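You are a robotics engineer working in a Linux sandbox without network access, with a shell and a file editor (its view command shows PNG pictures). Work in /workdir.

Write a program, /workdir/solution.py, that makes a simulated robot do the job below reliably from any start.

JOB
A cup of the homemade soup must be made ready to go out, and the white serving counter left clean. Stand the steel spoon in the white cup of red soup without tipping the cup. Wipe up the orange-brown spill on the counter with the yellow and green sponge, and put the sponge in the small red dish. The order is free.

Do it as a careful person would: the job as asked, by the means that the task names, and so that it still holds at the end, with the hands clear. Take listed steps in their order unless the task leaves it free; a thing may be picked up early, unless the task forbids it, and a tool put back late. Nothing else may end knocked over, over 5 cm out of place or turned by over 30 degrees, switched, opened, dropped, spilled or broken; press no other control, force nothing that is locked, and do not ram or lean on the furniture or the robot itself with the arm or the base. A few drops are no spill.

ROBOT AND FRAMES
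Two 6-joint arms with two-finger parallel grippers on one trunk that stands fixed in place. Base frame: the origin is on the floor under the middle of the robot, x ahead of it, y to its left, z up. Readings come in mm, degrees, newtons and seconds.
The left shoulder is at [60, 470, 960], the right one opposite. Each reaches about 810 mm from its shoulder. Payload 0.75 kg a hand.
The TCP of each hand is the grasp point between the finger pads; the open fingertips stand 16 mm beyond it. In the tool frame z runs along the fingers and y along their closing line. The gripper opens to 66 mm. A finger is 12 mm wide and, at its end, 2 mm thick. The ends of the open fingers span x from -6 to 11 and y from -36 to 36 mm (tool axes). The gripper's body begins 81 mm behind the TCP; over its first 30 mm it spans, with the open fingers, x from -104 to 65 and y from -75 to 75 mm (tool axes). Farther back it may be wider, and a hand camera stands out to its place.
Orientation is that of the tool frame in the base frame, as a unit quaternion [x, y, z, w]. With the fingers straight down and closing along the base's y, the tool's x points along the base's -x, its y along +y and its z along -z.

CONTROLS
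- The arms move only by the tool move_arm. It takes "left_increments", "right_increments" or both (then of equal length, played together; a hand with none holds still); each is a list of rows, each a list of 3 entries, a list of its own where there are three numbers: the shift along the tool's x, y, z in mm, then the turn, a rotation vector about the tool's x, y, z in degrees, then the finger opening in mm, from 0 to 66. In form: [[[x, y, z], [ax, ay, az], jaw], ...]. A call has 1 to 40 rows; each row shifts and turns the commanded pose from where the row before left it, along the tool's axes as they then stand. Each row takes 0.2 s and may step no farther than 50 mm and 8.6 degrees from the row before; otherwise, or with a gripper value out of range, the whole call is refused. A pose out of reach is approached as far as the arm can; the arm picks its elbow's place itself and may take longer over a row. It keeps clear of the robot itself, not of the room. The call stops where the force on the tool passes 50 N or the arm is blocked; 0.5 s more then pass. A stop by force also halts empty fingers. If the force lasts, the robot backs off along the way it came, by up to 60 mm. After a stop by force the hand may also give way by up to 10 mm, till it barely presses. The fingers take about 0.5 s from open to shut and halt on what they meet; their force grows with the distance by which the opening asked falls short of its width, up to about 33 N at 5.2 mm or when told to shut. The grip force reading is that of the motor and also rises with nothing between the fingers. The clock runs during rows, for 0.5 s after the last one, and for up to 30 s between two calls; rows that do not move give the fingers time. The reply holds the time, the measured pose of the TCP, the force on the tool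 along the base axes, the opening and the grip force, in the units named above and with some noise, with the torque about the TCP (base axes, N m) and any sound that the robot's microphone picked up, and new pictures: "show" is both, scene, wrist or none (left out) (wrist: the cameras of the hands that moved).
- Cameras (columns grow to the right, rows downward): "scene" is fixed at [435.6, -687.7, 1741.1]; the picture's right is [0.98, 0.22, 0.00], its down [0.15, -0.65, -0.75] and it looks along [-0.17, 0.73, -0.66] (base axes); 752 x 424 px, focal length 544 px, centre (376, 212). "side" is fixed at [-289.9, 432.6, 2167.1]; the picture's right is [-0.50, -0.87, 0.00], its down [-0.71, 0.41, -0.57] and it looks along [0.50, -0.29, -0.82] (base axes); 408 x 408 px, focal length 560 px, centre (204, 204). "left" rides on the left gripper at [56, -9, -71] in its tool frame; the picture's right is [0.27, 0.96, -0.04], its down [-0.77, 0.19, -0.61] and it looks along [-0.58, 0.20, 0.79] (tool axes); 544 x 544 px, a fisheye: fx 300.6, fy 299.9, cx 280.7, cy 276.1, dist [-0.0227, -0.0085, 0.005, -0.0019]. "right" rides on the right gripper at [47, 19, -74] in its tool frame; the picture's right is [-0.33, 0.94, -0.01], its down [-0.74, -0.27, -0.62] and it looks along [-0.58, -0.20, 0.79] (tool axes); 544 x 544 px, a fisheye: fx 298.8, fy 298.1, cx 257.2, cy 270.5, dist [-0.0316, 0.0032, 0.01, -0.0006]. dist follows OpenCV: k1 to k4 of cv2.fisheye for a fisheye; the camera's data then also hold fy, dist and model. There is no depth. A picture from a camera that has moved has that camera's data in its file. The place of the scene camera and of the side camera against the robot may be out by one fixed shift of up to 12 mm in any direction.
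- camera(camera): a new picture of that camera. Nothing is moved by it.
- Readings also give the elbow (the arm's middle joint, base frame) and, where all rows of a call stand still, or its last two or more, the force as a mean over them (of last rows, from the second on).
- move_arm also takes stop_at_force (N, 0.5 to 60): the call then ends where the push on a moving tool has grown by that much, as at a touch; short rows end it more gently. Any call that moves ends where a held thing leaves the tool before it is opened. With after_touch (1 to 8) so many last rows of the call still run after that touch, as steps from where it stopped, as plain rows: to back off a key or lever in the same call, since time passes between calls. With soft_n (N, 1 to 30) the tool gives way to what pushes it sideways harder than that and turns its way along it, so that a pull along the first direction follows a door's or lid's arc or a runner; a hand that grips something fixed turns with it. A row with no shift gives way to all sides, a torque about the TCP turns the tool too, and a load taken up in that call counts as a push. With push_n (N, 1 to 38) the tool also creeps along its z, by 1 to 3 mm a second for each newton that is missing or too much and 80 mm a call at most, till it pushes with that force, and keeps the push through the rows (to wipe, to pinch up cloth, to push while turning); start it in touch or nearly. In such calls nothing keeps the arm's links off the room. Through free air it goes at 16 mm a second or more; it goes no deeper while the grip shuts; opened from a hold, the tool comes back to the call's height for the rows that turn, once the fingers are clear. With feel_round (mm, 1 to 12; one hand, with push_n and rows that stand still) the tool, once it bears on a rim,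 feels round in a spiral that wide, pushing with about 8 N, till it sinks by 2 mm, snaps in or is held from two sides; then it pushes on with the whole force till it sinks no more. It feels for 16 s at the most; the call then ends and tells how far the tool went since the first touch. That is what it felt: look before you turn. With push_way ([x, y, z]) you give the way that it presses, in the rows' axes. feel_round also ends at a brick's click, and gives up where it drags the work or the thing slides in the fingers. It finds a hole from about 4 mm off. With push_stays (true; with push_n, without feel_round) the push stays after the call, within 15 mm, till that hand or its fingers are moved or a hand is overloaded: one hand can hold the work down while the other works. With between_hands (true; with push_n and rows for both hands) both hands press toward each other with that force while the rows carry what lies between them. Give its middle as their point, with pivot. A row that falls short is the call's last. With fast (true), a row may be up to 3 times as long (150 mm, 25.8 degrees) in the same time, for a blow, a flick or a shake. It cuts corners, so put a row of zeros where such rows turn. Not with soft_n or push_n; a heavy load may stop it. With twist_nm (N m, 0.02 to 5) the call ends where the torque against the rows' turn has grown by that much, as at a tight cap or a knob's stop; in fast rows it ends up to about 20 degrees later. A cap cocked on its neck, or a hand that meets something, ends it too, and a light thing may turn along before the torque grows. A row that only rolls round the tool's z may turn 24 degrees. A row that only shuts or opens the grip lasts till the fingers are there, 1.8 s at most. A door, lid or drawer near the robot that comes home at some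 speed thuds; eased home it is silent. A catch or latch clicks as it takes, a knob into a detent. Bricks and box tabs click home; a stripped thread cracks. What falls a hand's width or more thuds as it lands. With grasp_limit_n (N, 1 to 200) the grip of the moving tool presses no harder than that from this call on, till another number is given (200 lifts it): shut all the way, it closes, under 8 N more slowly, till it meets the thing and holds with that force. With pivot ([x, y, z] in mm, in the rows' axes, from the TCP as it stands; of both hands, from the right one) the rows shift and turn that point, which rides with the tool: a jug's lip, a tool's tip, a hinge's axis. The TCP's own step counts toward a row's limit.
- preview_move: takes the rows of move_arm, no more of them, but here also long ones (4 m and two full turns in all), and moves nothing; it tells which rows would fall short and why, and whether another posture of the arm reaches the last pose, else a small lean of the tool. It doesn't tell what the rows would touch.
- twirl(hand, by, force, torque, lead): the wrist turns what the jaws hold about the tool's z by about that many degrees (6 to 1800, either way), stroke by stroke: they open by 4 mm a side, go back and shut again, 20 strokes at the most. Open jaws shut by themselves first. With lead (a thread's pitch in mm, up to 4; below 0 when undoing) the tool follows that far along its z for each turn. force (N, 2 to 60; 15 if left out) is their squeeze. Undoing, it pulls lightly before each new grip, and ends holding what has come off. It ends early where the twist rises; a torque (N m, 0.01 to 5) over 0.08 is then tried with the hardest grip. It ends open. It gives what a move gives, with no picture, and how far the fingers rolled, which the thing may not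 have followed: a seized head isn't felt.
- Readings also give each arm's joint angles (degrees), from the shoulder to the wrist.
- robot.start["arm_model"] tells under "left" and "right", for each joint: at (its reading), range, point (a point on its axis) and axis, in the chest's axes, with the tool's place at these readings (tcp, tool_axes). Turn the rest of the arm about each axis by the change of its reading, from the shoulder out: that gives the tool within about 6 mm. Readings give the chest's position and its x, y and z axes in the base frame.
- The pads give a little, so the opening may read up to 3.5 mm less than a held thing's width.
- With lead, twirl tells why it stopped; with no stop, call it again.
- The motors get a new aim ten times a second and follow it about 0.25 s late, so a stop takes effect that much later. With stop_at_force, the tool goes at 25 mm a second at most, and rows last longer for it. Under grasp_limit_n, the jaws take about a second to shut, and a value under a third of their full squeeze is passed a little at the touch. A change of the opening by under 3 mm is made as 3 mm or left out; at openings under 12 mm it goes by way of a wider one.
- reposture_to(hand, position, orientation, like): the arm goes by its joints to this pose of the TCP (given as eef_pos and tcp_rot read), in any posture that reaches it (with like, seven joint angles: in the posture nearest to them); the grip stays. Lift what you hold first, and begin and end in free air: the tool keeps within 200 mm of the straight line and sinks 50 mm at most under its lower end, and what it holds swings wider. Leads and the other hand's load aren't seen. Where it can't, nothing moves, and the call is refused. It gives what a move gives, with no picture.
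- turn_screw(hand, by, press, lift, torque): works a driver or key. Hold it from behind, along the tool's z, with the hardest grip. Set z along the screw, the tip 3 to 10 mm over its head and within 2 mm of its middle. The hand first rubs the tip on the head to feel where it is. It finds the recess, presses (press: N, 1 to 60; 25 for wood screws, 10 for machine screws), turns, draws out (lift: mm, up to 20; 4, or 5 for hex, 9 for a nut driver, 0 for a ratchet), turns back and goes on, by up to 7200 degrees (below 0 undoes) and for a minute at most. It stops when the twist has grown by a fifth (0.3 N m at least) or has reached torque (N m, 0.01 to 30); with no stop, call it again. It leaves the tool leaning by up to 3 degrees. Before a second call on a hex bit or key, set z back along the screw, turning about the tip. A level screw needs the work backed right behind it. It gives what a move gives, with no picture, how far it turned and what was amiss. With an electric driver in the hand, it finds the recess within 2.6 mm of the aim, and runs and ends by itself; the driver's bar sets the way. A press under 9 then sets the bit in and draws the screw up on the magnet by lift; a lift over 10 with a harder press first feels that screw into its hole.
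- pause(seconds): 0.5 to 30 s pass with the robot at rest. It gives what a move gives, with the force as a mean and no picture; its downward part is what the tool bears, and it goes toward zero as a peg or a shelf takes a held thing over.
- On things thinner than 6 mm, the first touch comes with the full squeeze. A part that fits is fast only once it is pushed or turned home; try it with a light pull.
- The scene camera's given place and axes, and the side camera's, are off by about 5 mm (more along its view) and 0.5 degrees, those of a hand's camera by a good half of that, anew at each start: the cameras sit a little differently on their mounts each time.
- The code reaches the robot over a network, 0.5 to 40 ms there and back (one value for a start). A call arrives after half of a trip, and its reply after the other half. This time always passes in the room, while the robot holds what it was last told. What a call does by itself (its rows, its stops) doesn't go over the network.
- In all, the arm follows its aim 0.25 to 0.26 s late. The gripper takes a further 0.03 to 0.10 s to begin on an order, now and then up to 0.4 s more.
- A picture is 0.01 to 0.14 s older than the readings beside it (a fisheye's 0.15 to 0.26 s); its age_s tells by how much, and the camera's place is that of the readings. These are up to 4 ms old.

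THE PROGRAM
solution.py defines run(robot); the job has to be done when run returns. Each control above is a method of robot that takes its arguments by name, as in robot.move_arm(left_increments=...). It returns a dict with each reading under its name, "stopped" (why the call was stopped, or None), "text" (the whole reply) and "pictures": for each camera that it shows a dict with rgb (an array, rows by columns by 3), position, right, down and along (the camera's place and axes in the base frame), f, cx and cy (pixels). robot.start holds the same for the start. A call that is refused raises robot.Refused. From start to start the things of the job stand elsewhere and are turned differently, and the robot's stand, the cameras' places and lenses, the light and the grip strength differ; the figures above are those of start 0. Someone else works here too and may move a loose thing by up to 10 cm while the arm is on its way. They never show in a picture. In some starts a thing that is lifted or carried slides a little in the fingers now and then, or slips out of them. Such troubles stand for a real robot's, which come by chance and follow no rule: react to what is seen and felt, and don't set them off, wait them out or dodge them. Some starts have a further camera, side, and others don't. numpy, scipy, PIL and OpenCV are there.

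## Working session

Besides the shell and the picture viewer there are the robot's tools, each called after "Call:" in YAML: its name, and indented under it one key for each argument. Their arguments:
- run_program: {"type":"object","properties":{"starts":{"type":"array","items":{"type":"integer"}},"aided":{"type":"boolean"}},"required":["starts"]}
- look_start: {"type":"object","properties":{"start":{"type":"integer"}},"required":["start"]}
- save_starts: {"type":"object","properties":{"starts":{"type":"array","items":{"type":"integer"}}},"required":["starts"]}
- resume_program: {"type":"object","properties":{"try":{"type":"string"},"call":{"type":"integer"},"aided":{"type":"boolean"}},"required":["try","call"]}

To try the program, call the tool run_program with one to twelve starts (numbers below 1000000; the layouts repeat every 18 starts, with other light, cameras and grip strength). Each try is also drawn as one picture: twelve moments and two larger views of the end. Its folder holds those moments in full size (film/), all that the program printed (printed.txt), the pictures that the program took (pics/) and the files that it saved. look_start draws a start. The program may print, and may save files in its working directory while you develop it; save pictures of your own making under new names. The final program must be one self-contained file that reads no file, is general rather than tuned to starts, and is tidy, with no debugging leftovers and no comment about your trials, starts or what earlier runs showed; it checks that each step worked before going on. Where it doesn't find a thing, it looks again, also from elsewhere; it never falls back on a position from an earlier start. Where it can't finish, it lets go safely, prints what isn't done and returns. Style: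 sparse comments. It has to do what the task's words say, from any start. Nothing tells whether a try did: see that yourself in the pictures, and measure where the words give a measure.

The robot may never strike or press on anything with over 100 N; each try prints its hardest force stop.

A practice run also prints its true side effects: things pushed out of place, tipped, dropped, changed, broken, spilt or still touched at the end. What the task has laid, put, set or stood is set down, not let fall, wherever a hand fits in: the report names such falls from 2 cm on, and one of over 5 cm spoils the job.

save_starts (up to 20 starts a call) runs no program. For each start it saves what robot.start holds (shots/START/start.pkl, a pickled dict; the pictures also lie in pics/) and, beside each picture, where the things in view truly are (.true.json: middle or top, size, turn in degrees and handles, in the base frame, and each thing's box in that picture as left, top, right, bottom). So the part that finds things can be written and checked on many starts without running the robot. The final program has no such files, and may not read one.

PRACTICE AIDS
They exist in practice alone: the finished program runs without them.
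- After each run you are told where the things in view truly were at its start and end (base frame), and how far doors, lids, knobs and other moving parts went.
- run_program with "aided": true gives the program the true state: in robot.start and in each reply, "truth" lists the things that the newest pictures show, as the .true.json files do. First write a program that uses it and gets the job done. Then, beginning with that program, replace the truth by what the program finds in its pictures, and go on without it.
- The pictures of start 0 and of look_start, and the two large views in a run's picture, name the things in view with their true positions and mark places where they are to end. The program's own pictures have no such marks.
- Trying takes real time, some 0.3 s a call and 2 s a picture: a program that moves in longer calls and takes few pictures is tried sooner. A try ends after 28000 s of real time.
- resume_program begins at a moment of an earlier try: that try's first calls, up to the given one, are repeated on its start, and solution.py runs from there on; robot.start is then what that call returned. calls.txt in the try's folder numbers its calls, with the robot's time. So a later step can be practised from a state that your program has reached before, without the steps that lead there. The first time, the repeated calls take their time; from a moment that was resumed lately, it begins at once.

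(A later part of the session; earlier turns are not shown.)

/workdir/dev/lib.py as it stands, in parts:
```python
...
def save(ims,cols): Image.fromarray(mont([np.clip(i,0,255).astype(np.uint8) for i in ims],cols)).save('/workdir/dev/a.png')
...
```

View /workdir/dev/a.png

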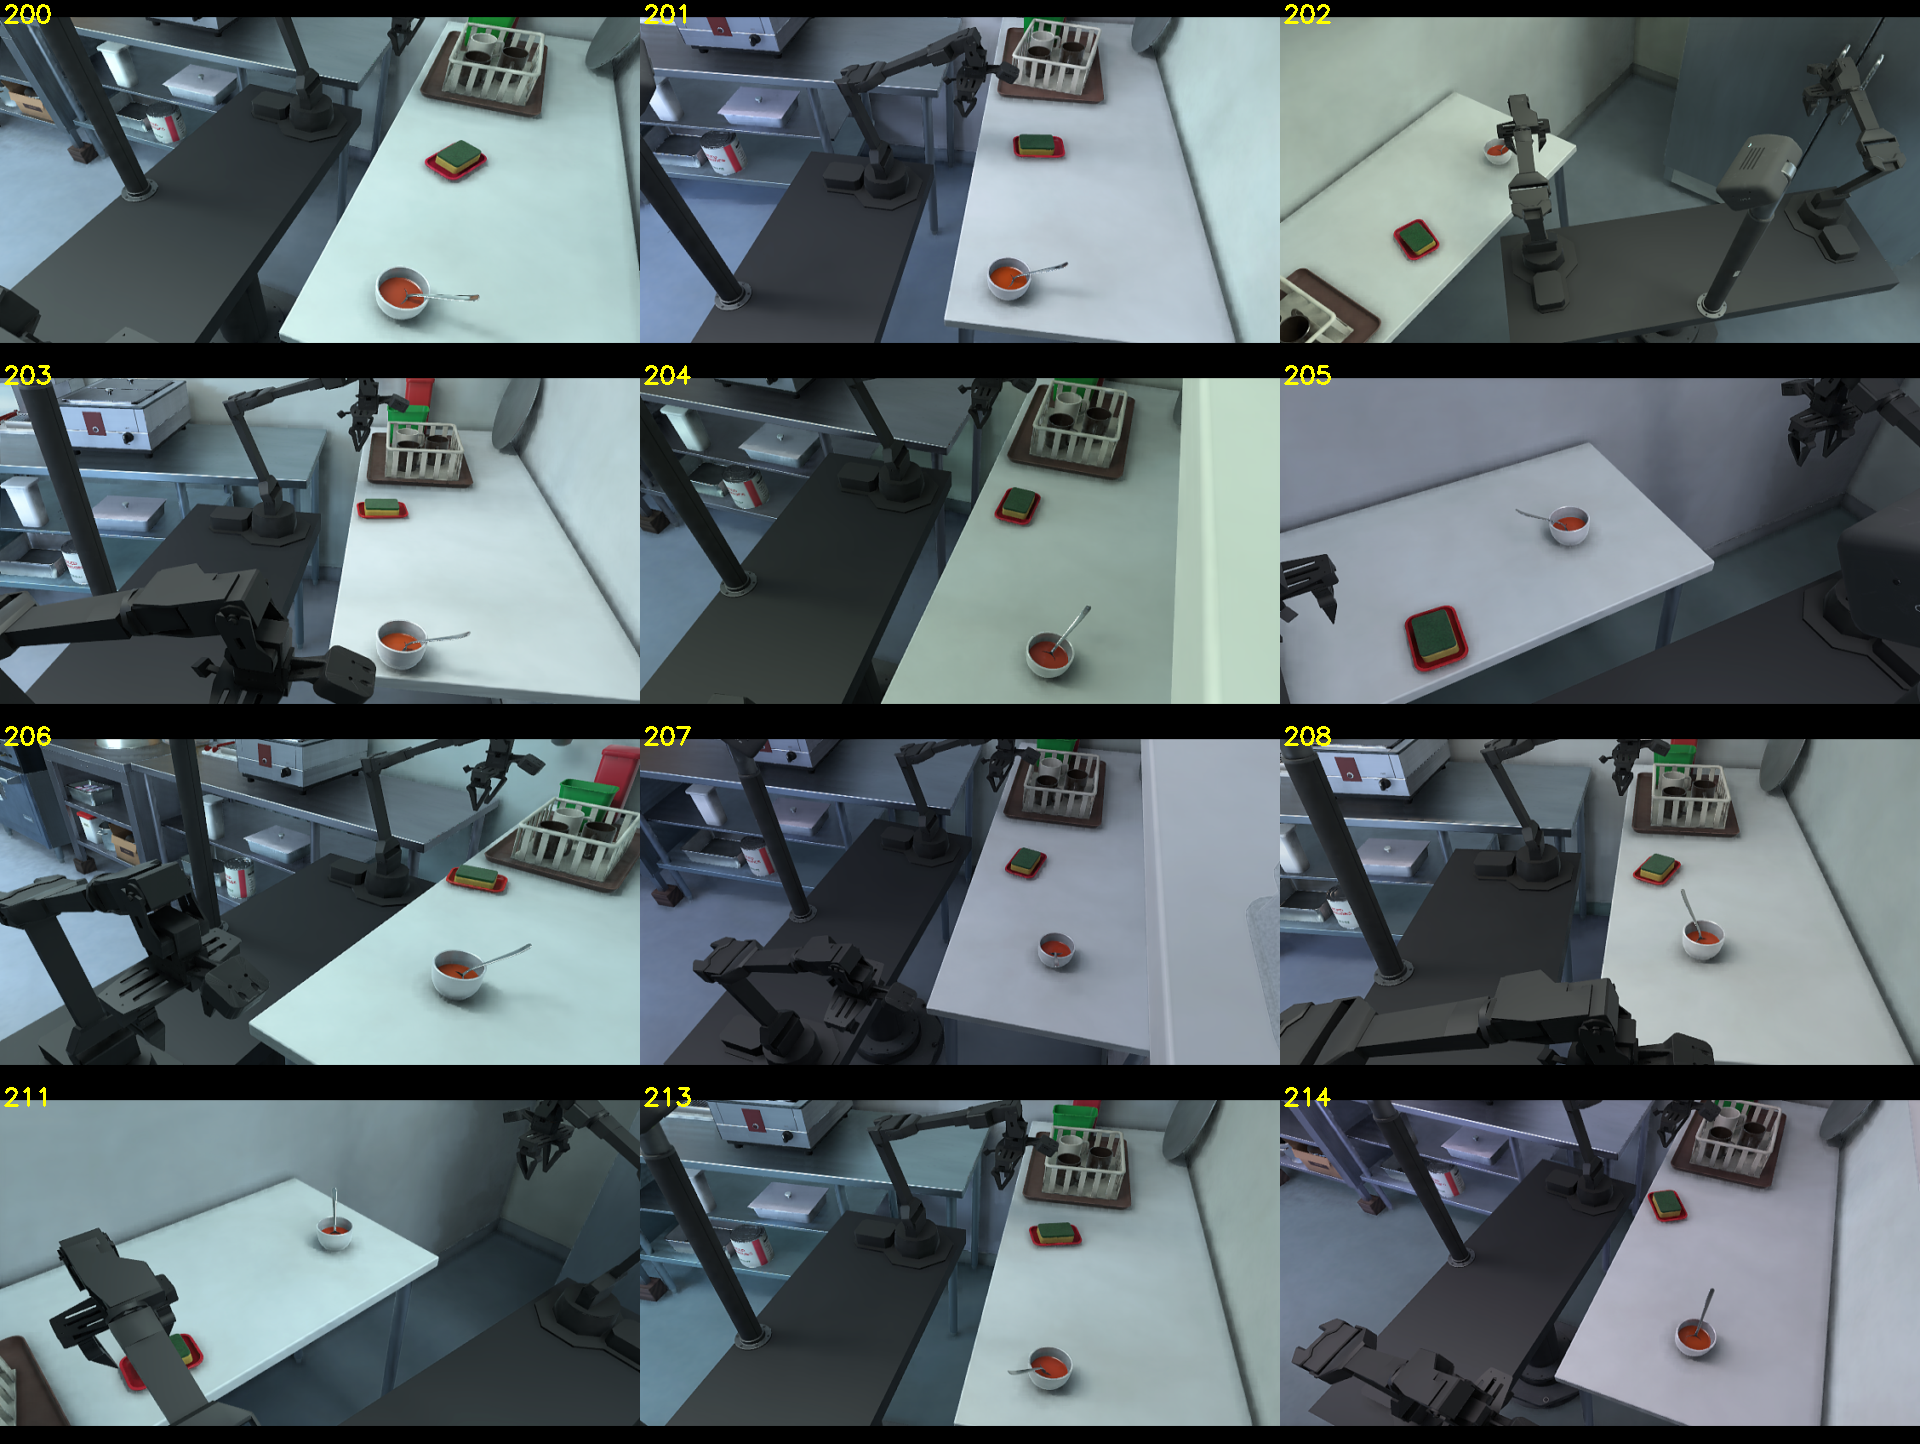

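```bash
cd /workdir && cat dev/ends.py; for d in runs/046_*; do echo "== $d"; cat $d/printed.txt; done; ls runs/046_start213; wc solution.py
```

```text
from lib import *
ims=[]
for d in sorted(glob.glob('/workdir/runs/%03d_*'%int(sys.argv[1]))):
    im=np.array(Image.open(sorted(glob.glob(d+'/film/*.png'))[-1]).convert('RGB')); im=cv2.resize(im,(640,361),interpolation=cv2.INTER_AREA); cv2.putText(im,d.split('start')[-1],(3,22),0,.8,(255,255,0),2); ims.append(im)
save(ims,3)
== runs/046_start200
The job is done.
== runs/046_start201
Trouble: the spoon is not under the hand
Trouble: the spoon had to be drawn to a better place first
The job is done.
== runs/046_start202
The job is done.
== runs/046_start203
Trouble: the spoon is not under the hand
The job is done.
== runs/046_start204
The job is done.
== runs/046_start205
The job is done.
== runs/046_start206
Trouble: the spoon is not under the hand
The job is done.
== runs/046_start207
The job is done.
== runs/046_start208
The job is done.
== runs/046_start211
The job is done.
== runs/046_start213
Trouble: the hand does not get to its place
The job is done.
== runs/046_start214
Trouble: the spoon is not under the hand
The job is done.
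calls.txt
film
film.png
pics
printed.txt
solution.py
 1709  9678 79457 solution.py
```

View /workdir/runs/046_start202/film.png

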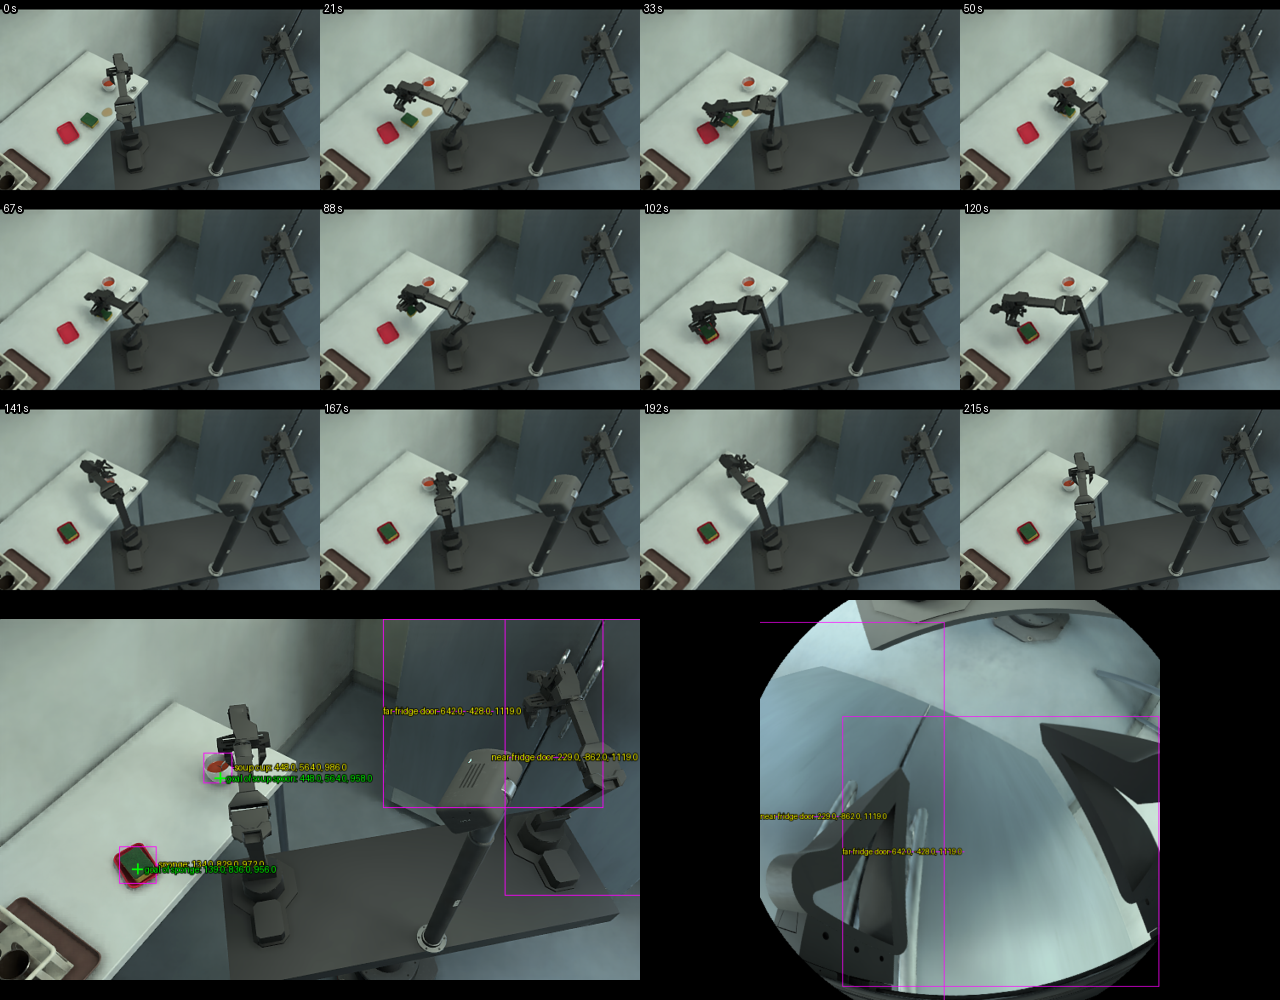

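View /workdir/runs/046_start207/film.png

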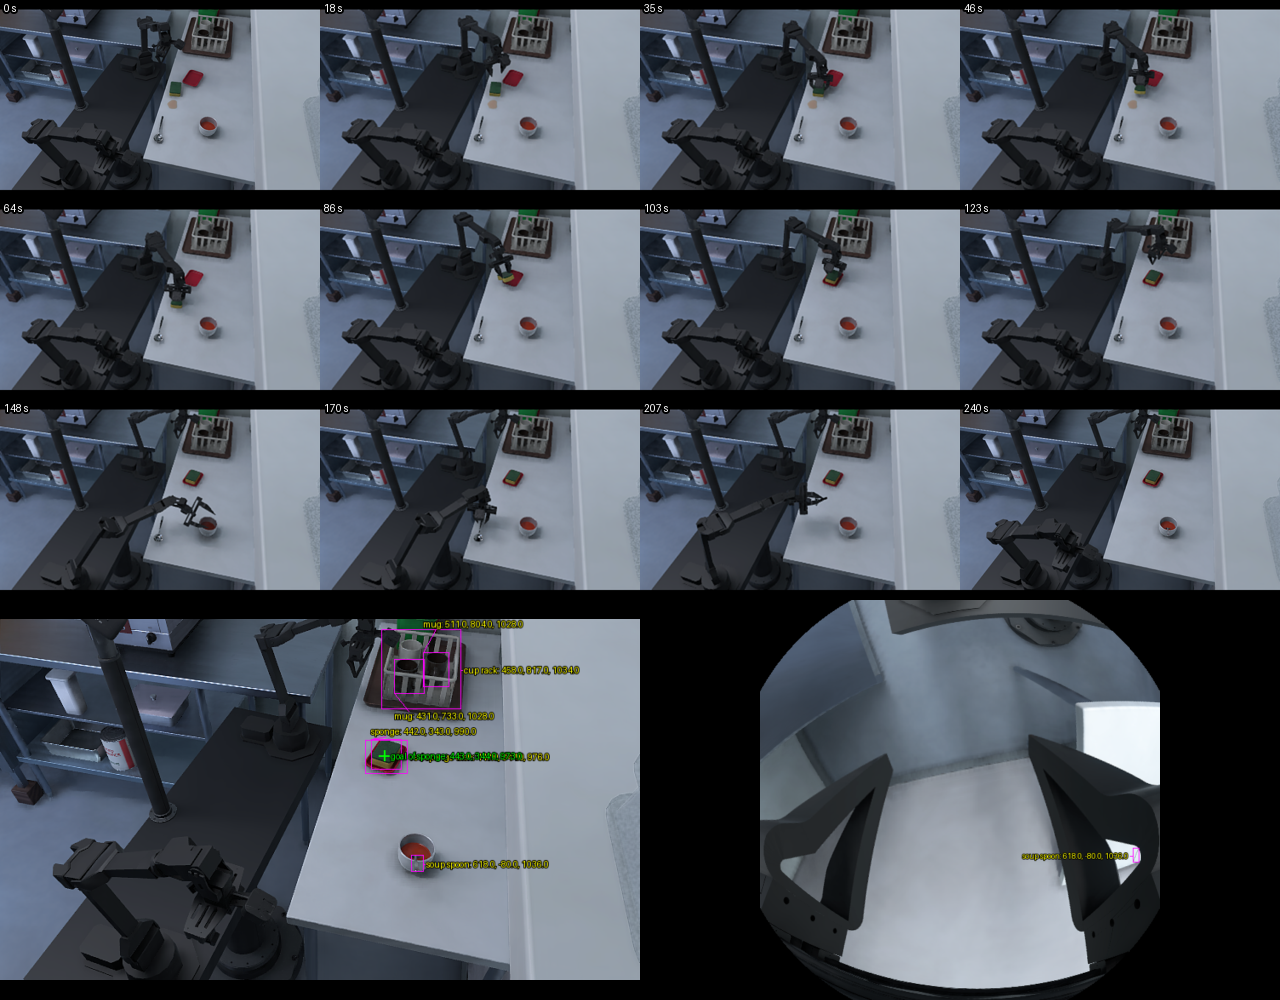

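View /workdir/runs/046_start213/film.png

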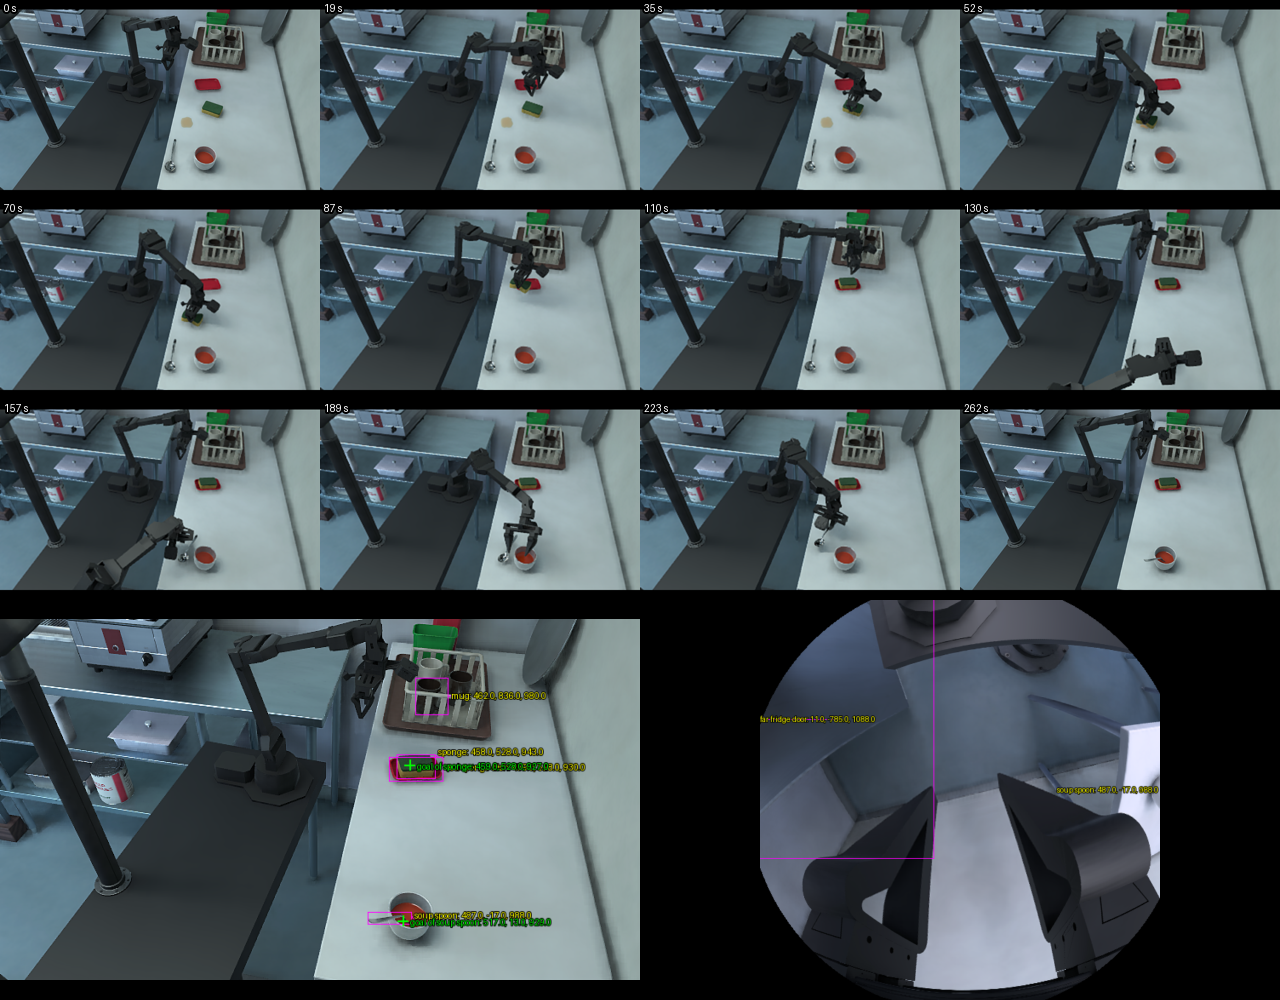

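```bash
cd /workdir && cmp solution.py runs/046_start213/solution.py && echo same; grep -n "does not get to its place" -B14 -A3 solution.py; cut -c1-200 runs/046_start213/calls.txt | head -150; grep -nE "open\(|pickle|truth|imwrite|\.save\(" solution.py
```

```text
same
303-        goal, now, aimed = (self.joints(*pose) for pose in (self.aim_for(p, R), self.reading[:2], self.aim))
304-        if goal is None or now is None or aimed is None or np.abs(goal - now).max() > 70:
305-            raise Trouble("a pose is out of reach")
306-        lead = aimed - now + np.where(np.abs(goal - now) > 0.2, np.sign(goal - now) * DEAD_BAND - self.slack, 0)
307-        ends = np.clip([now, goal] + np.clip(lead, -3.5, 3.5) + self.offsets, *(self.limits + [0.5, -0.5]).T)
308-        self.play([self.chain(q)[:2] for q in ends], **pace)
309-
310-    def settle(self, p, R, within=1.5, tries=4):
311-        for done in range(4):
312-            off = norm(p - self.p)
313-            if (off < within and norm(turn_of(R @ self.R.T)) < 1.0) or (done >= tries and off < 12):
314-                break
315-            self.nudge(p, R, step=12, rest=1)
316-        if norm(p - self.p) > 12:
317:            raise Trouble("the hand does not get to its place")
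318-
319-    def rise(self, by):
320-        p, R = self.lifted(self.p, self.R, by)
1 7.0 s move_arm
2 7.8 s move_arm
3 7.8 s camera
4 9.9 s move_arm
5 10.7 s move_arm
6 10.7 s camera
7 13.7 s move_arm
8 14.4 s move_arm
9 14.4 s camera
10 16.8 s move_arm
11 17.5 s move_arm
12 17.5 s camera
13 19.1 s move_arm
14 19.8 s move_arm
15 19.8 s camera
16 21.4 s move_arm
17 22.5 s move_arm
18 23.2 s move_arm
19 23.2 s camera
20 24.2 s move_arm
21 24.9 s move_arm
22 24.9 s camera
23 25.9 s move_arm
24 26.6 s move_arm
25 26.6 s camera
26 28.2 s move_arm
27 29.5 s move_arm
28 31.4 s move_arm
29 32.7 s move_arm
30 33.8 s move_arm
31 35.0 s move_arm
32 36.3 s move_arm
33 38.0 s move_arm
34 39.1 s move_arm
35 40.2 s move_arm
36 41.3 s move_arm
37 42.5 s move_arm
38 43.6 s move_arm
39 44.7 s move_arm
40 45.4 s move_arm
41 45.4 s camera
42 47.1 s move_arm
43 48.2 s move_arm
44 50.4 s move_arm
45 51.7 s move_arm
46 52.8 s move_arm
47 53.9 s move_arm
48 55.4 s move_arm
49 57.2 s move_arm
50 58.7 s move_arm
51 60.2 s move_arm
52 61.8 s move_arm
53 63.3 s move_arm
54 64.8 s move_arm
55 66.3 s move_arm
56 68.0 s move_arm
57 69.5 s move_arm
58 71.0 s move_arm
59 72.5 s move_arm
60 74.0 s move_arm
61 75.5 s move_arm
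62 77.1 s move_arm
63 78.6 s move_arm
64 80.3 s move_arm
65 81.8 s move_arm
66 83.1 s move_arm
67 85.3 s move_arm
68 86.0 s move_arm
69 86.0 s camera
70 87.3 s move_arm
71 88.0 s move_arm
72 88.0 s camera
73 90.0 s move_arm
74 91.3 s move_arm
75 92.6 s move_arm
76 94.3 s move_arm
77 95.6 s move_arm
78 96.7 s move_arm
79 97.8 s move_arm
80 99.0 s move_arm
81 100.1 s move_arm
82 101.0 s move_arm
83 101.9 s move_arm
84 103.2 s move_arm
85 104.3 s move_arm
86 105.4 s move_arm
87 106.7 s move_arm
88 107.9 s move_arm
89 108.6 s move_arm
90 108.6 s camera
91 110.1 s move_arm
92 111.2 s move_arm
93 111.9 s move_arm
94 111.9 s camera
95 115.3 s move_arm
96 116.0 s move_arm
97 116.8 s move_arm
98 116.8 s camera
99 119.9 s move_arm
100 123.2 s move_arm
101 123.9 s move_arm
102 123.9 s camera
103 126.1 s move_arm
104 126.8 s move_arm
105 126.8 s camera
106 130.2 s move_arm
107 130.9 s move_arm
108 130.9 s camera
109 137.3 s move_arm
110 138.0 s move_arm
111 138.0 s camera
112 139.6 s move_arm
113 140.3 s move_arm
114 140.3 s camera
115 149.1 s move_arm
116 150.6 s move_arm
117 151.3 s move_arm
118 151.3 s camera
119 153.1 s move_arm
120 153.8 s move_arm
121 153.8 s camera
122 155.8 s move_arm
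123 157.1 s move_arm
124 158.2 s move_arm
125 159.7 s move_arm
126 161.5 s move_arm
127 162.6 s move_arm
128 164.3 s move_arm
129 168.8 s move_arm
130 172.3 s move_arm
131 173.0 s move_arm
132 173.0 s camera
133 175.2 s move_arm
134 175.9 s move_arm
135 175.9 s camera
136 179.3 s move_arm
137 180.0 s move_arm
138 180.0 s camera
139 186.6 s move_arm
140 187.3 s move_arm
141 187.3 s camera
142 188.7 s move_arm
143 189.4 s move_arm
144 189.4 s camera
145 195.3 s move_arm
146 196.0 s move_arm
147 196.0 s camera
148 197.8 s move_arm
149 198.5 s move_arm
150 198.5 s camera
```

```bash
cd /workdir/dev && ls ../runs/046_start202/pics | grep png | tail -6; ls ../runs/046_start213/pics | grep png; ls ../runs/046_start213/film; python3 - <<'E'
import glob, numpy as np, cv2
from PIL import Image
def sheet(fs, name, size, cols):
    ims=[]
    for f in fs:
        im=np.array(Image.open(f).convert('RGB')); im=cv2.resize(im,size,interpolation=cv2.INTER_AREA)
        cv2.putText(im,f.split('/')[-1],(3,22),0,.7,(255,255,0),2); ims.append(im)
    while len(ims)%cols: ims.append(np.zeros_like(ims[0]))
    Image.fromarray(np.vstack([np.hstack(ims[i:i+cols]) for i in range(0,len(ims),cols)])).save(name)
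sheet(sorted(glob.glob('../runs/046_start202/pics/*.png'))[-3:],'b202.png',(544,544),3)
sheet(sorted(glob.glob('../runs/046_start213/film/*.png'))[6:10],'b213.png',(752,424),2)
E
```

```text
144_left.png
162_left.png
168_left.png
171_left.png
175_left.png
190_left.png
000_left.png
000_right.png
000_scene.png
000_side.png
004_left.png
007_left.png
011_left.png
014_left.png
018_left.png
022_left.png
026_left.png
029_left.png
049_left.png
083_left.png
087_left.png
108_left.png
113_left.png
118_left.png
123_right.png
126_right.png
130_right.png
134_right.png
137_right.png
142_right.png
145_right.png
158_left.png
161_left.png
165_left.png
168_left.png
172_left.png
175_left.png
178_left.png
183_left.png
187_left.png
203_left.png
212_left.png
226_left.png
00_0s.png
01_19s.png
02_35s.png
03_52s.png
04_70s.png
05_87s.png
06_110s.png
07_130s.png
08_157s.png
09_189s.png
10_223s.png
11_262s.png
```

View /workdir/dev/b202.png

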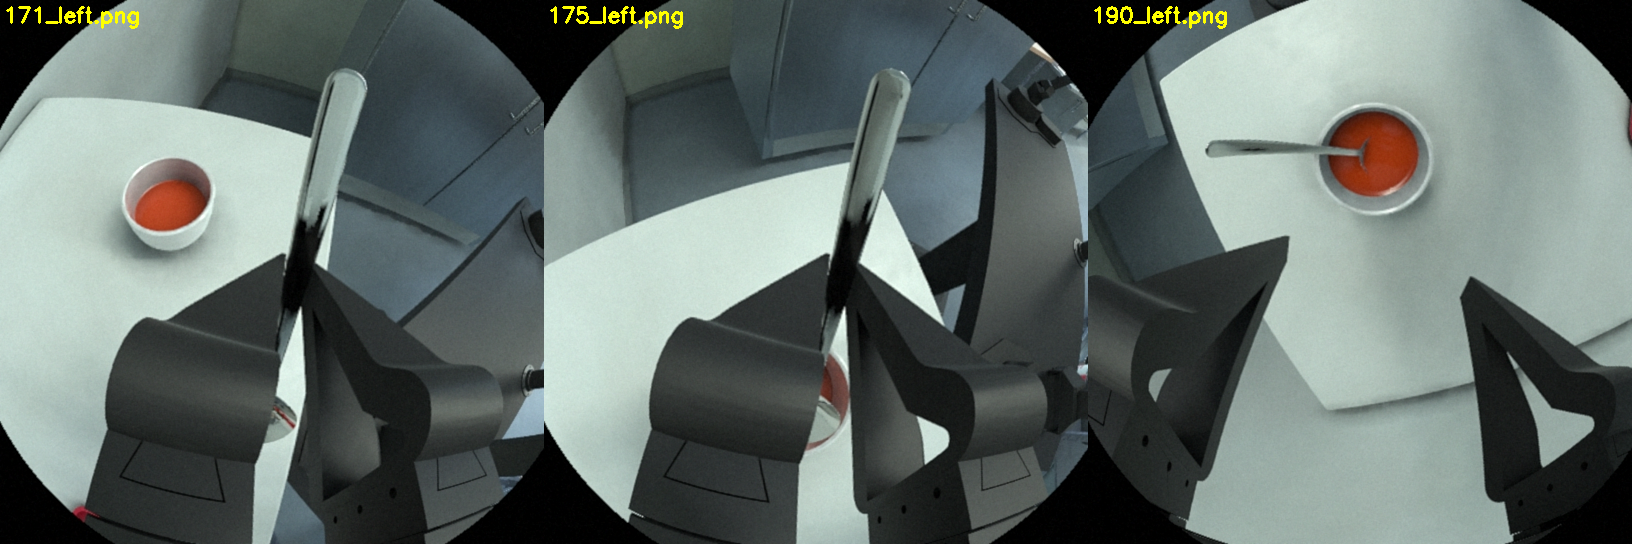

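View /workdir/dev/b213.png

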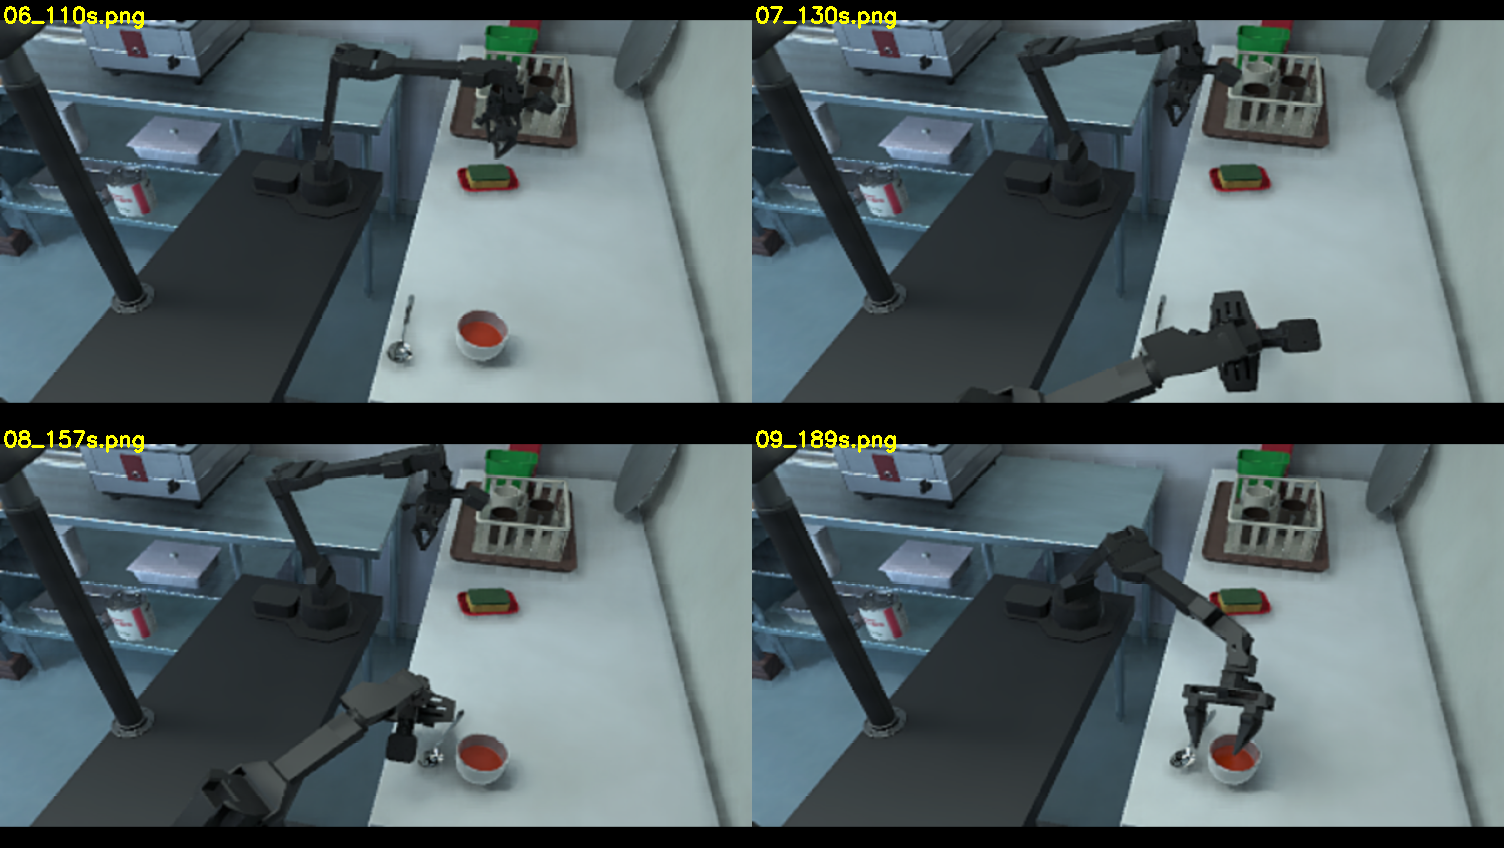

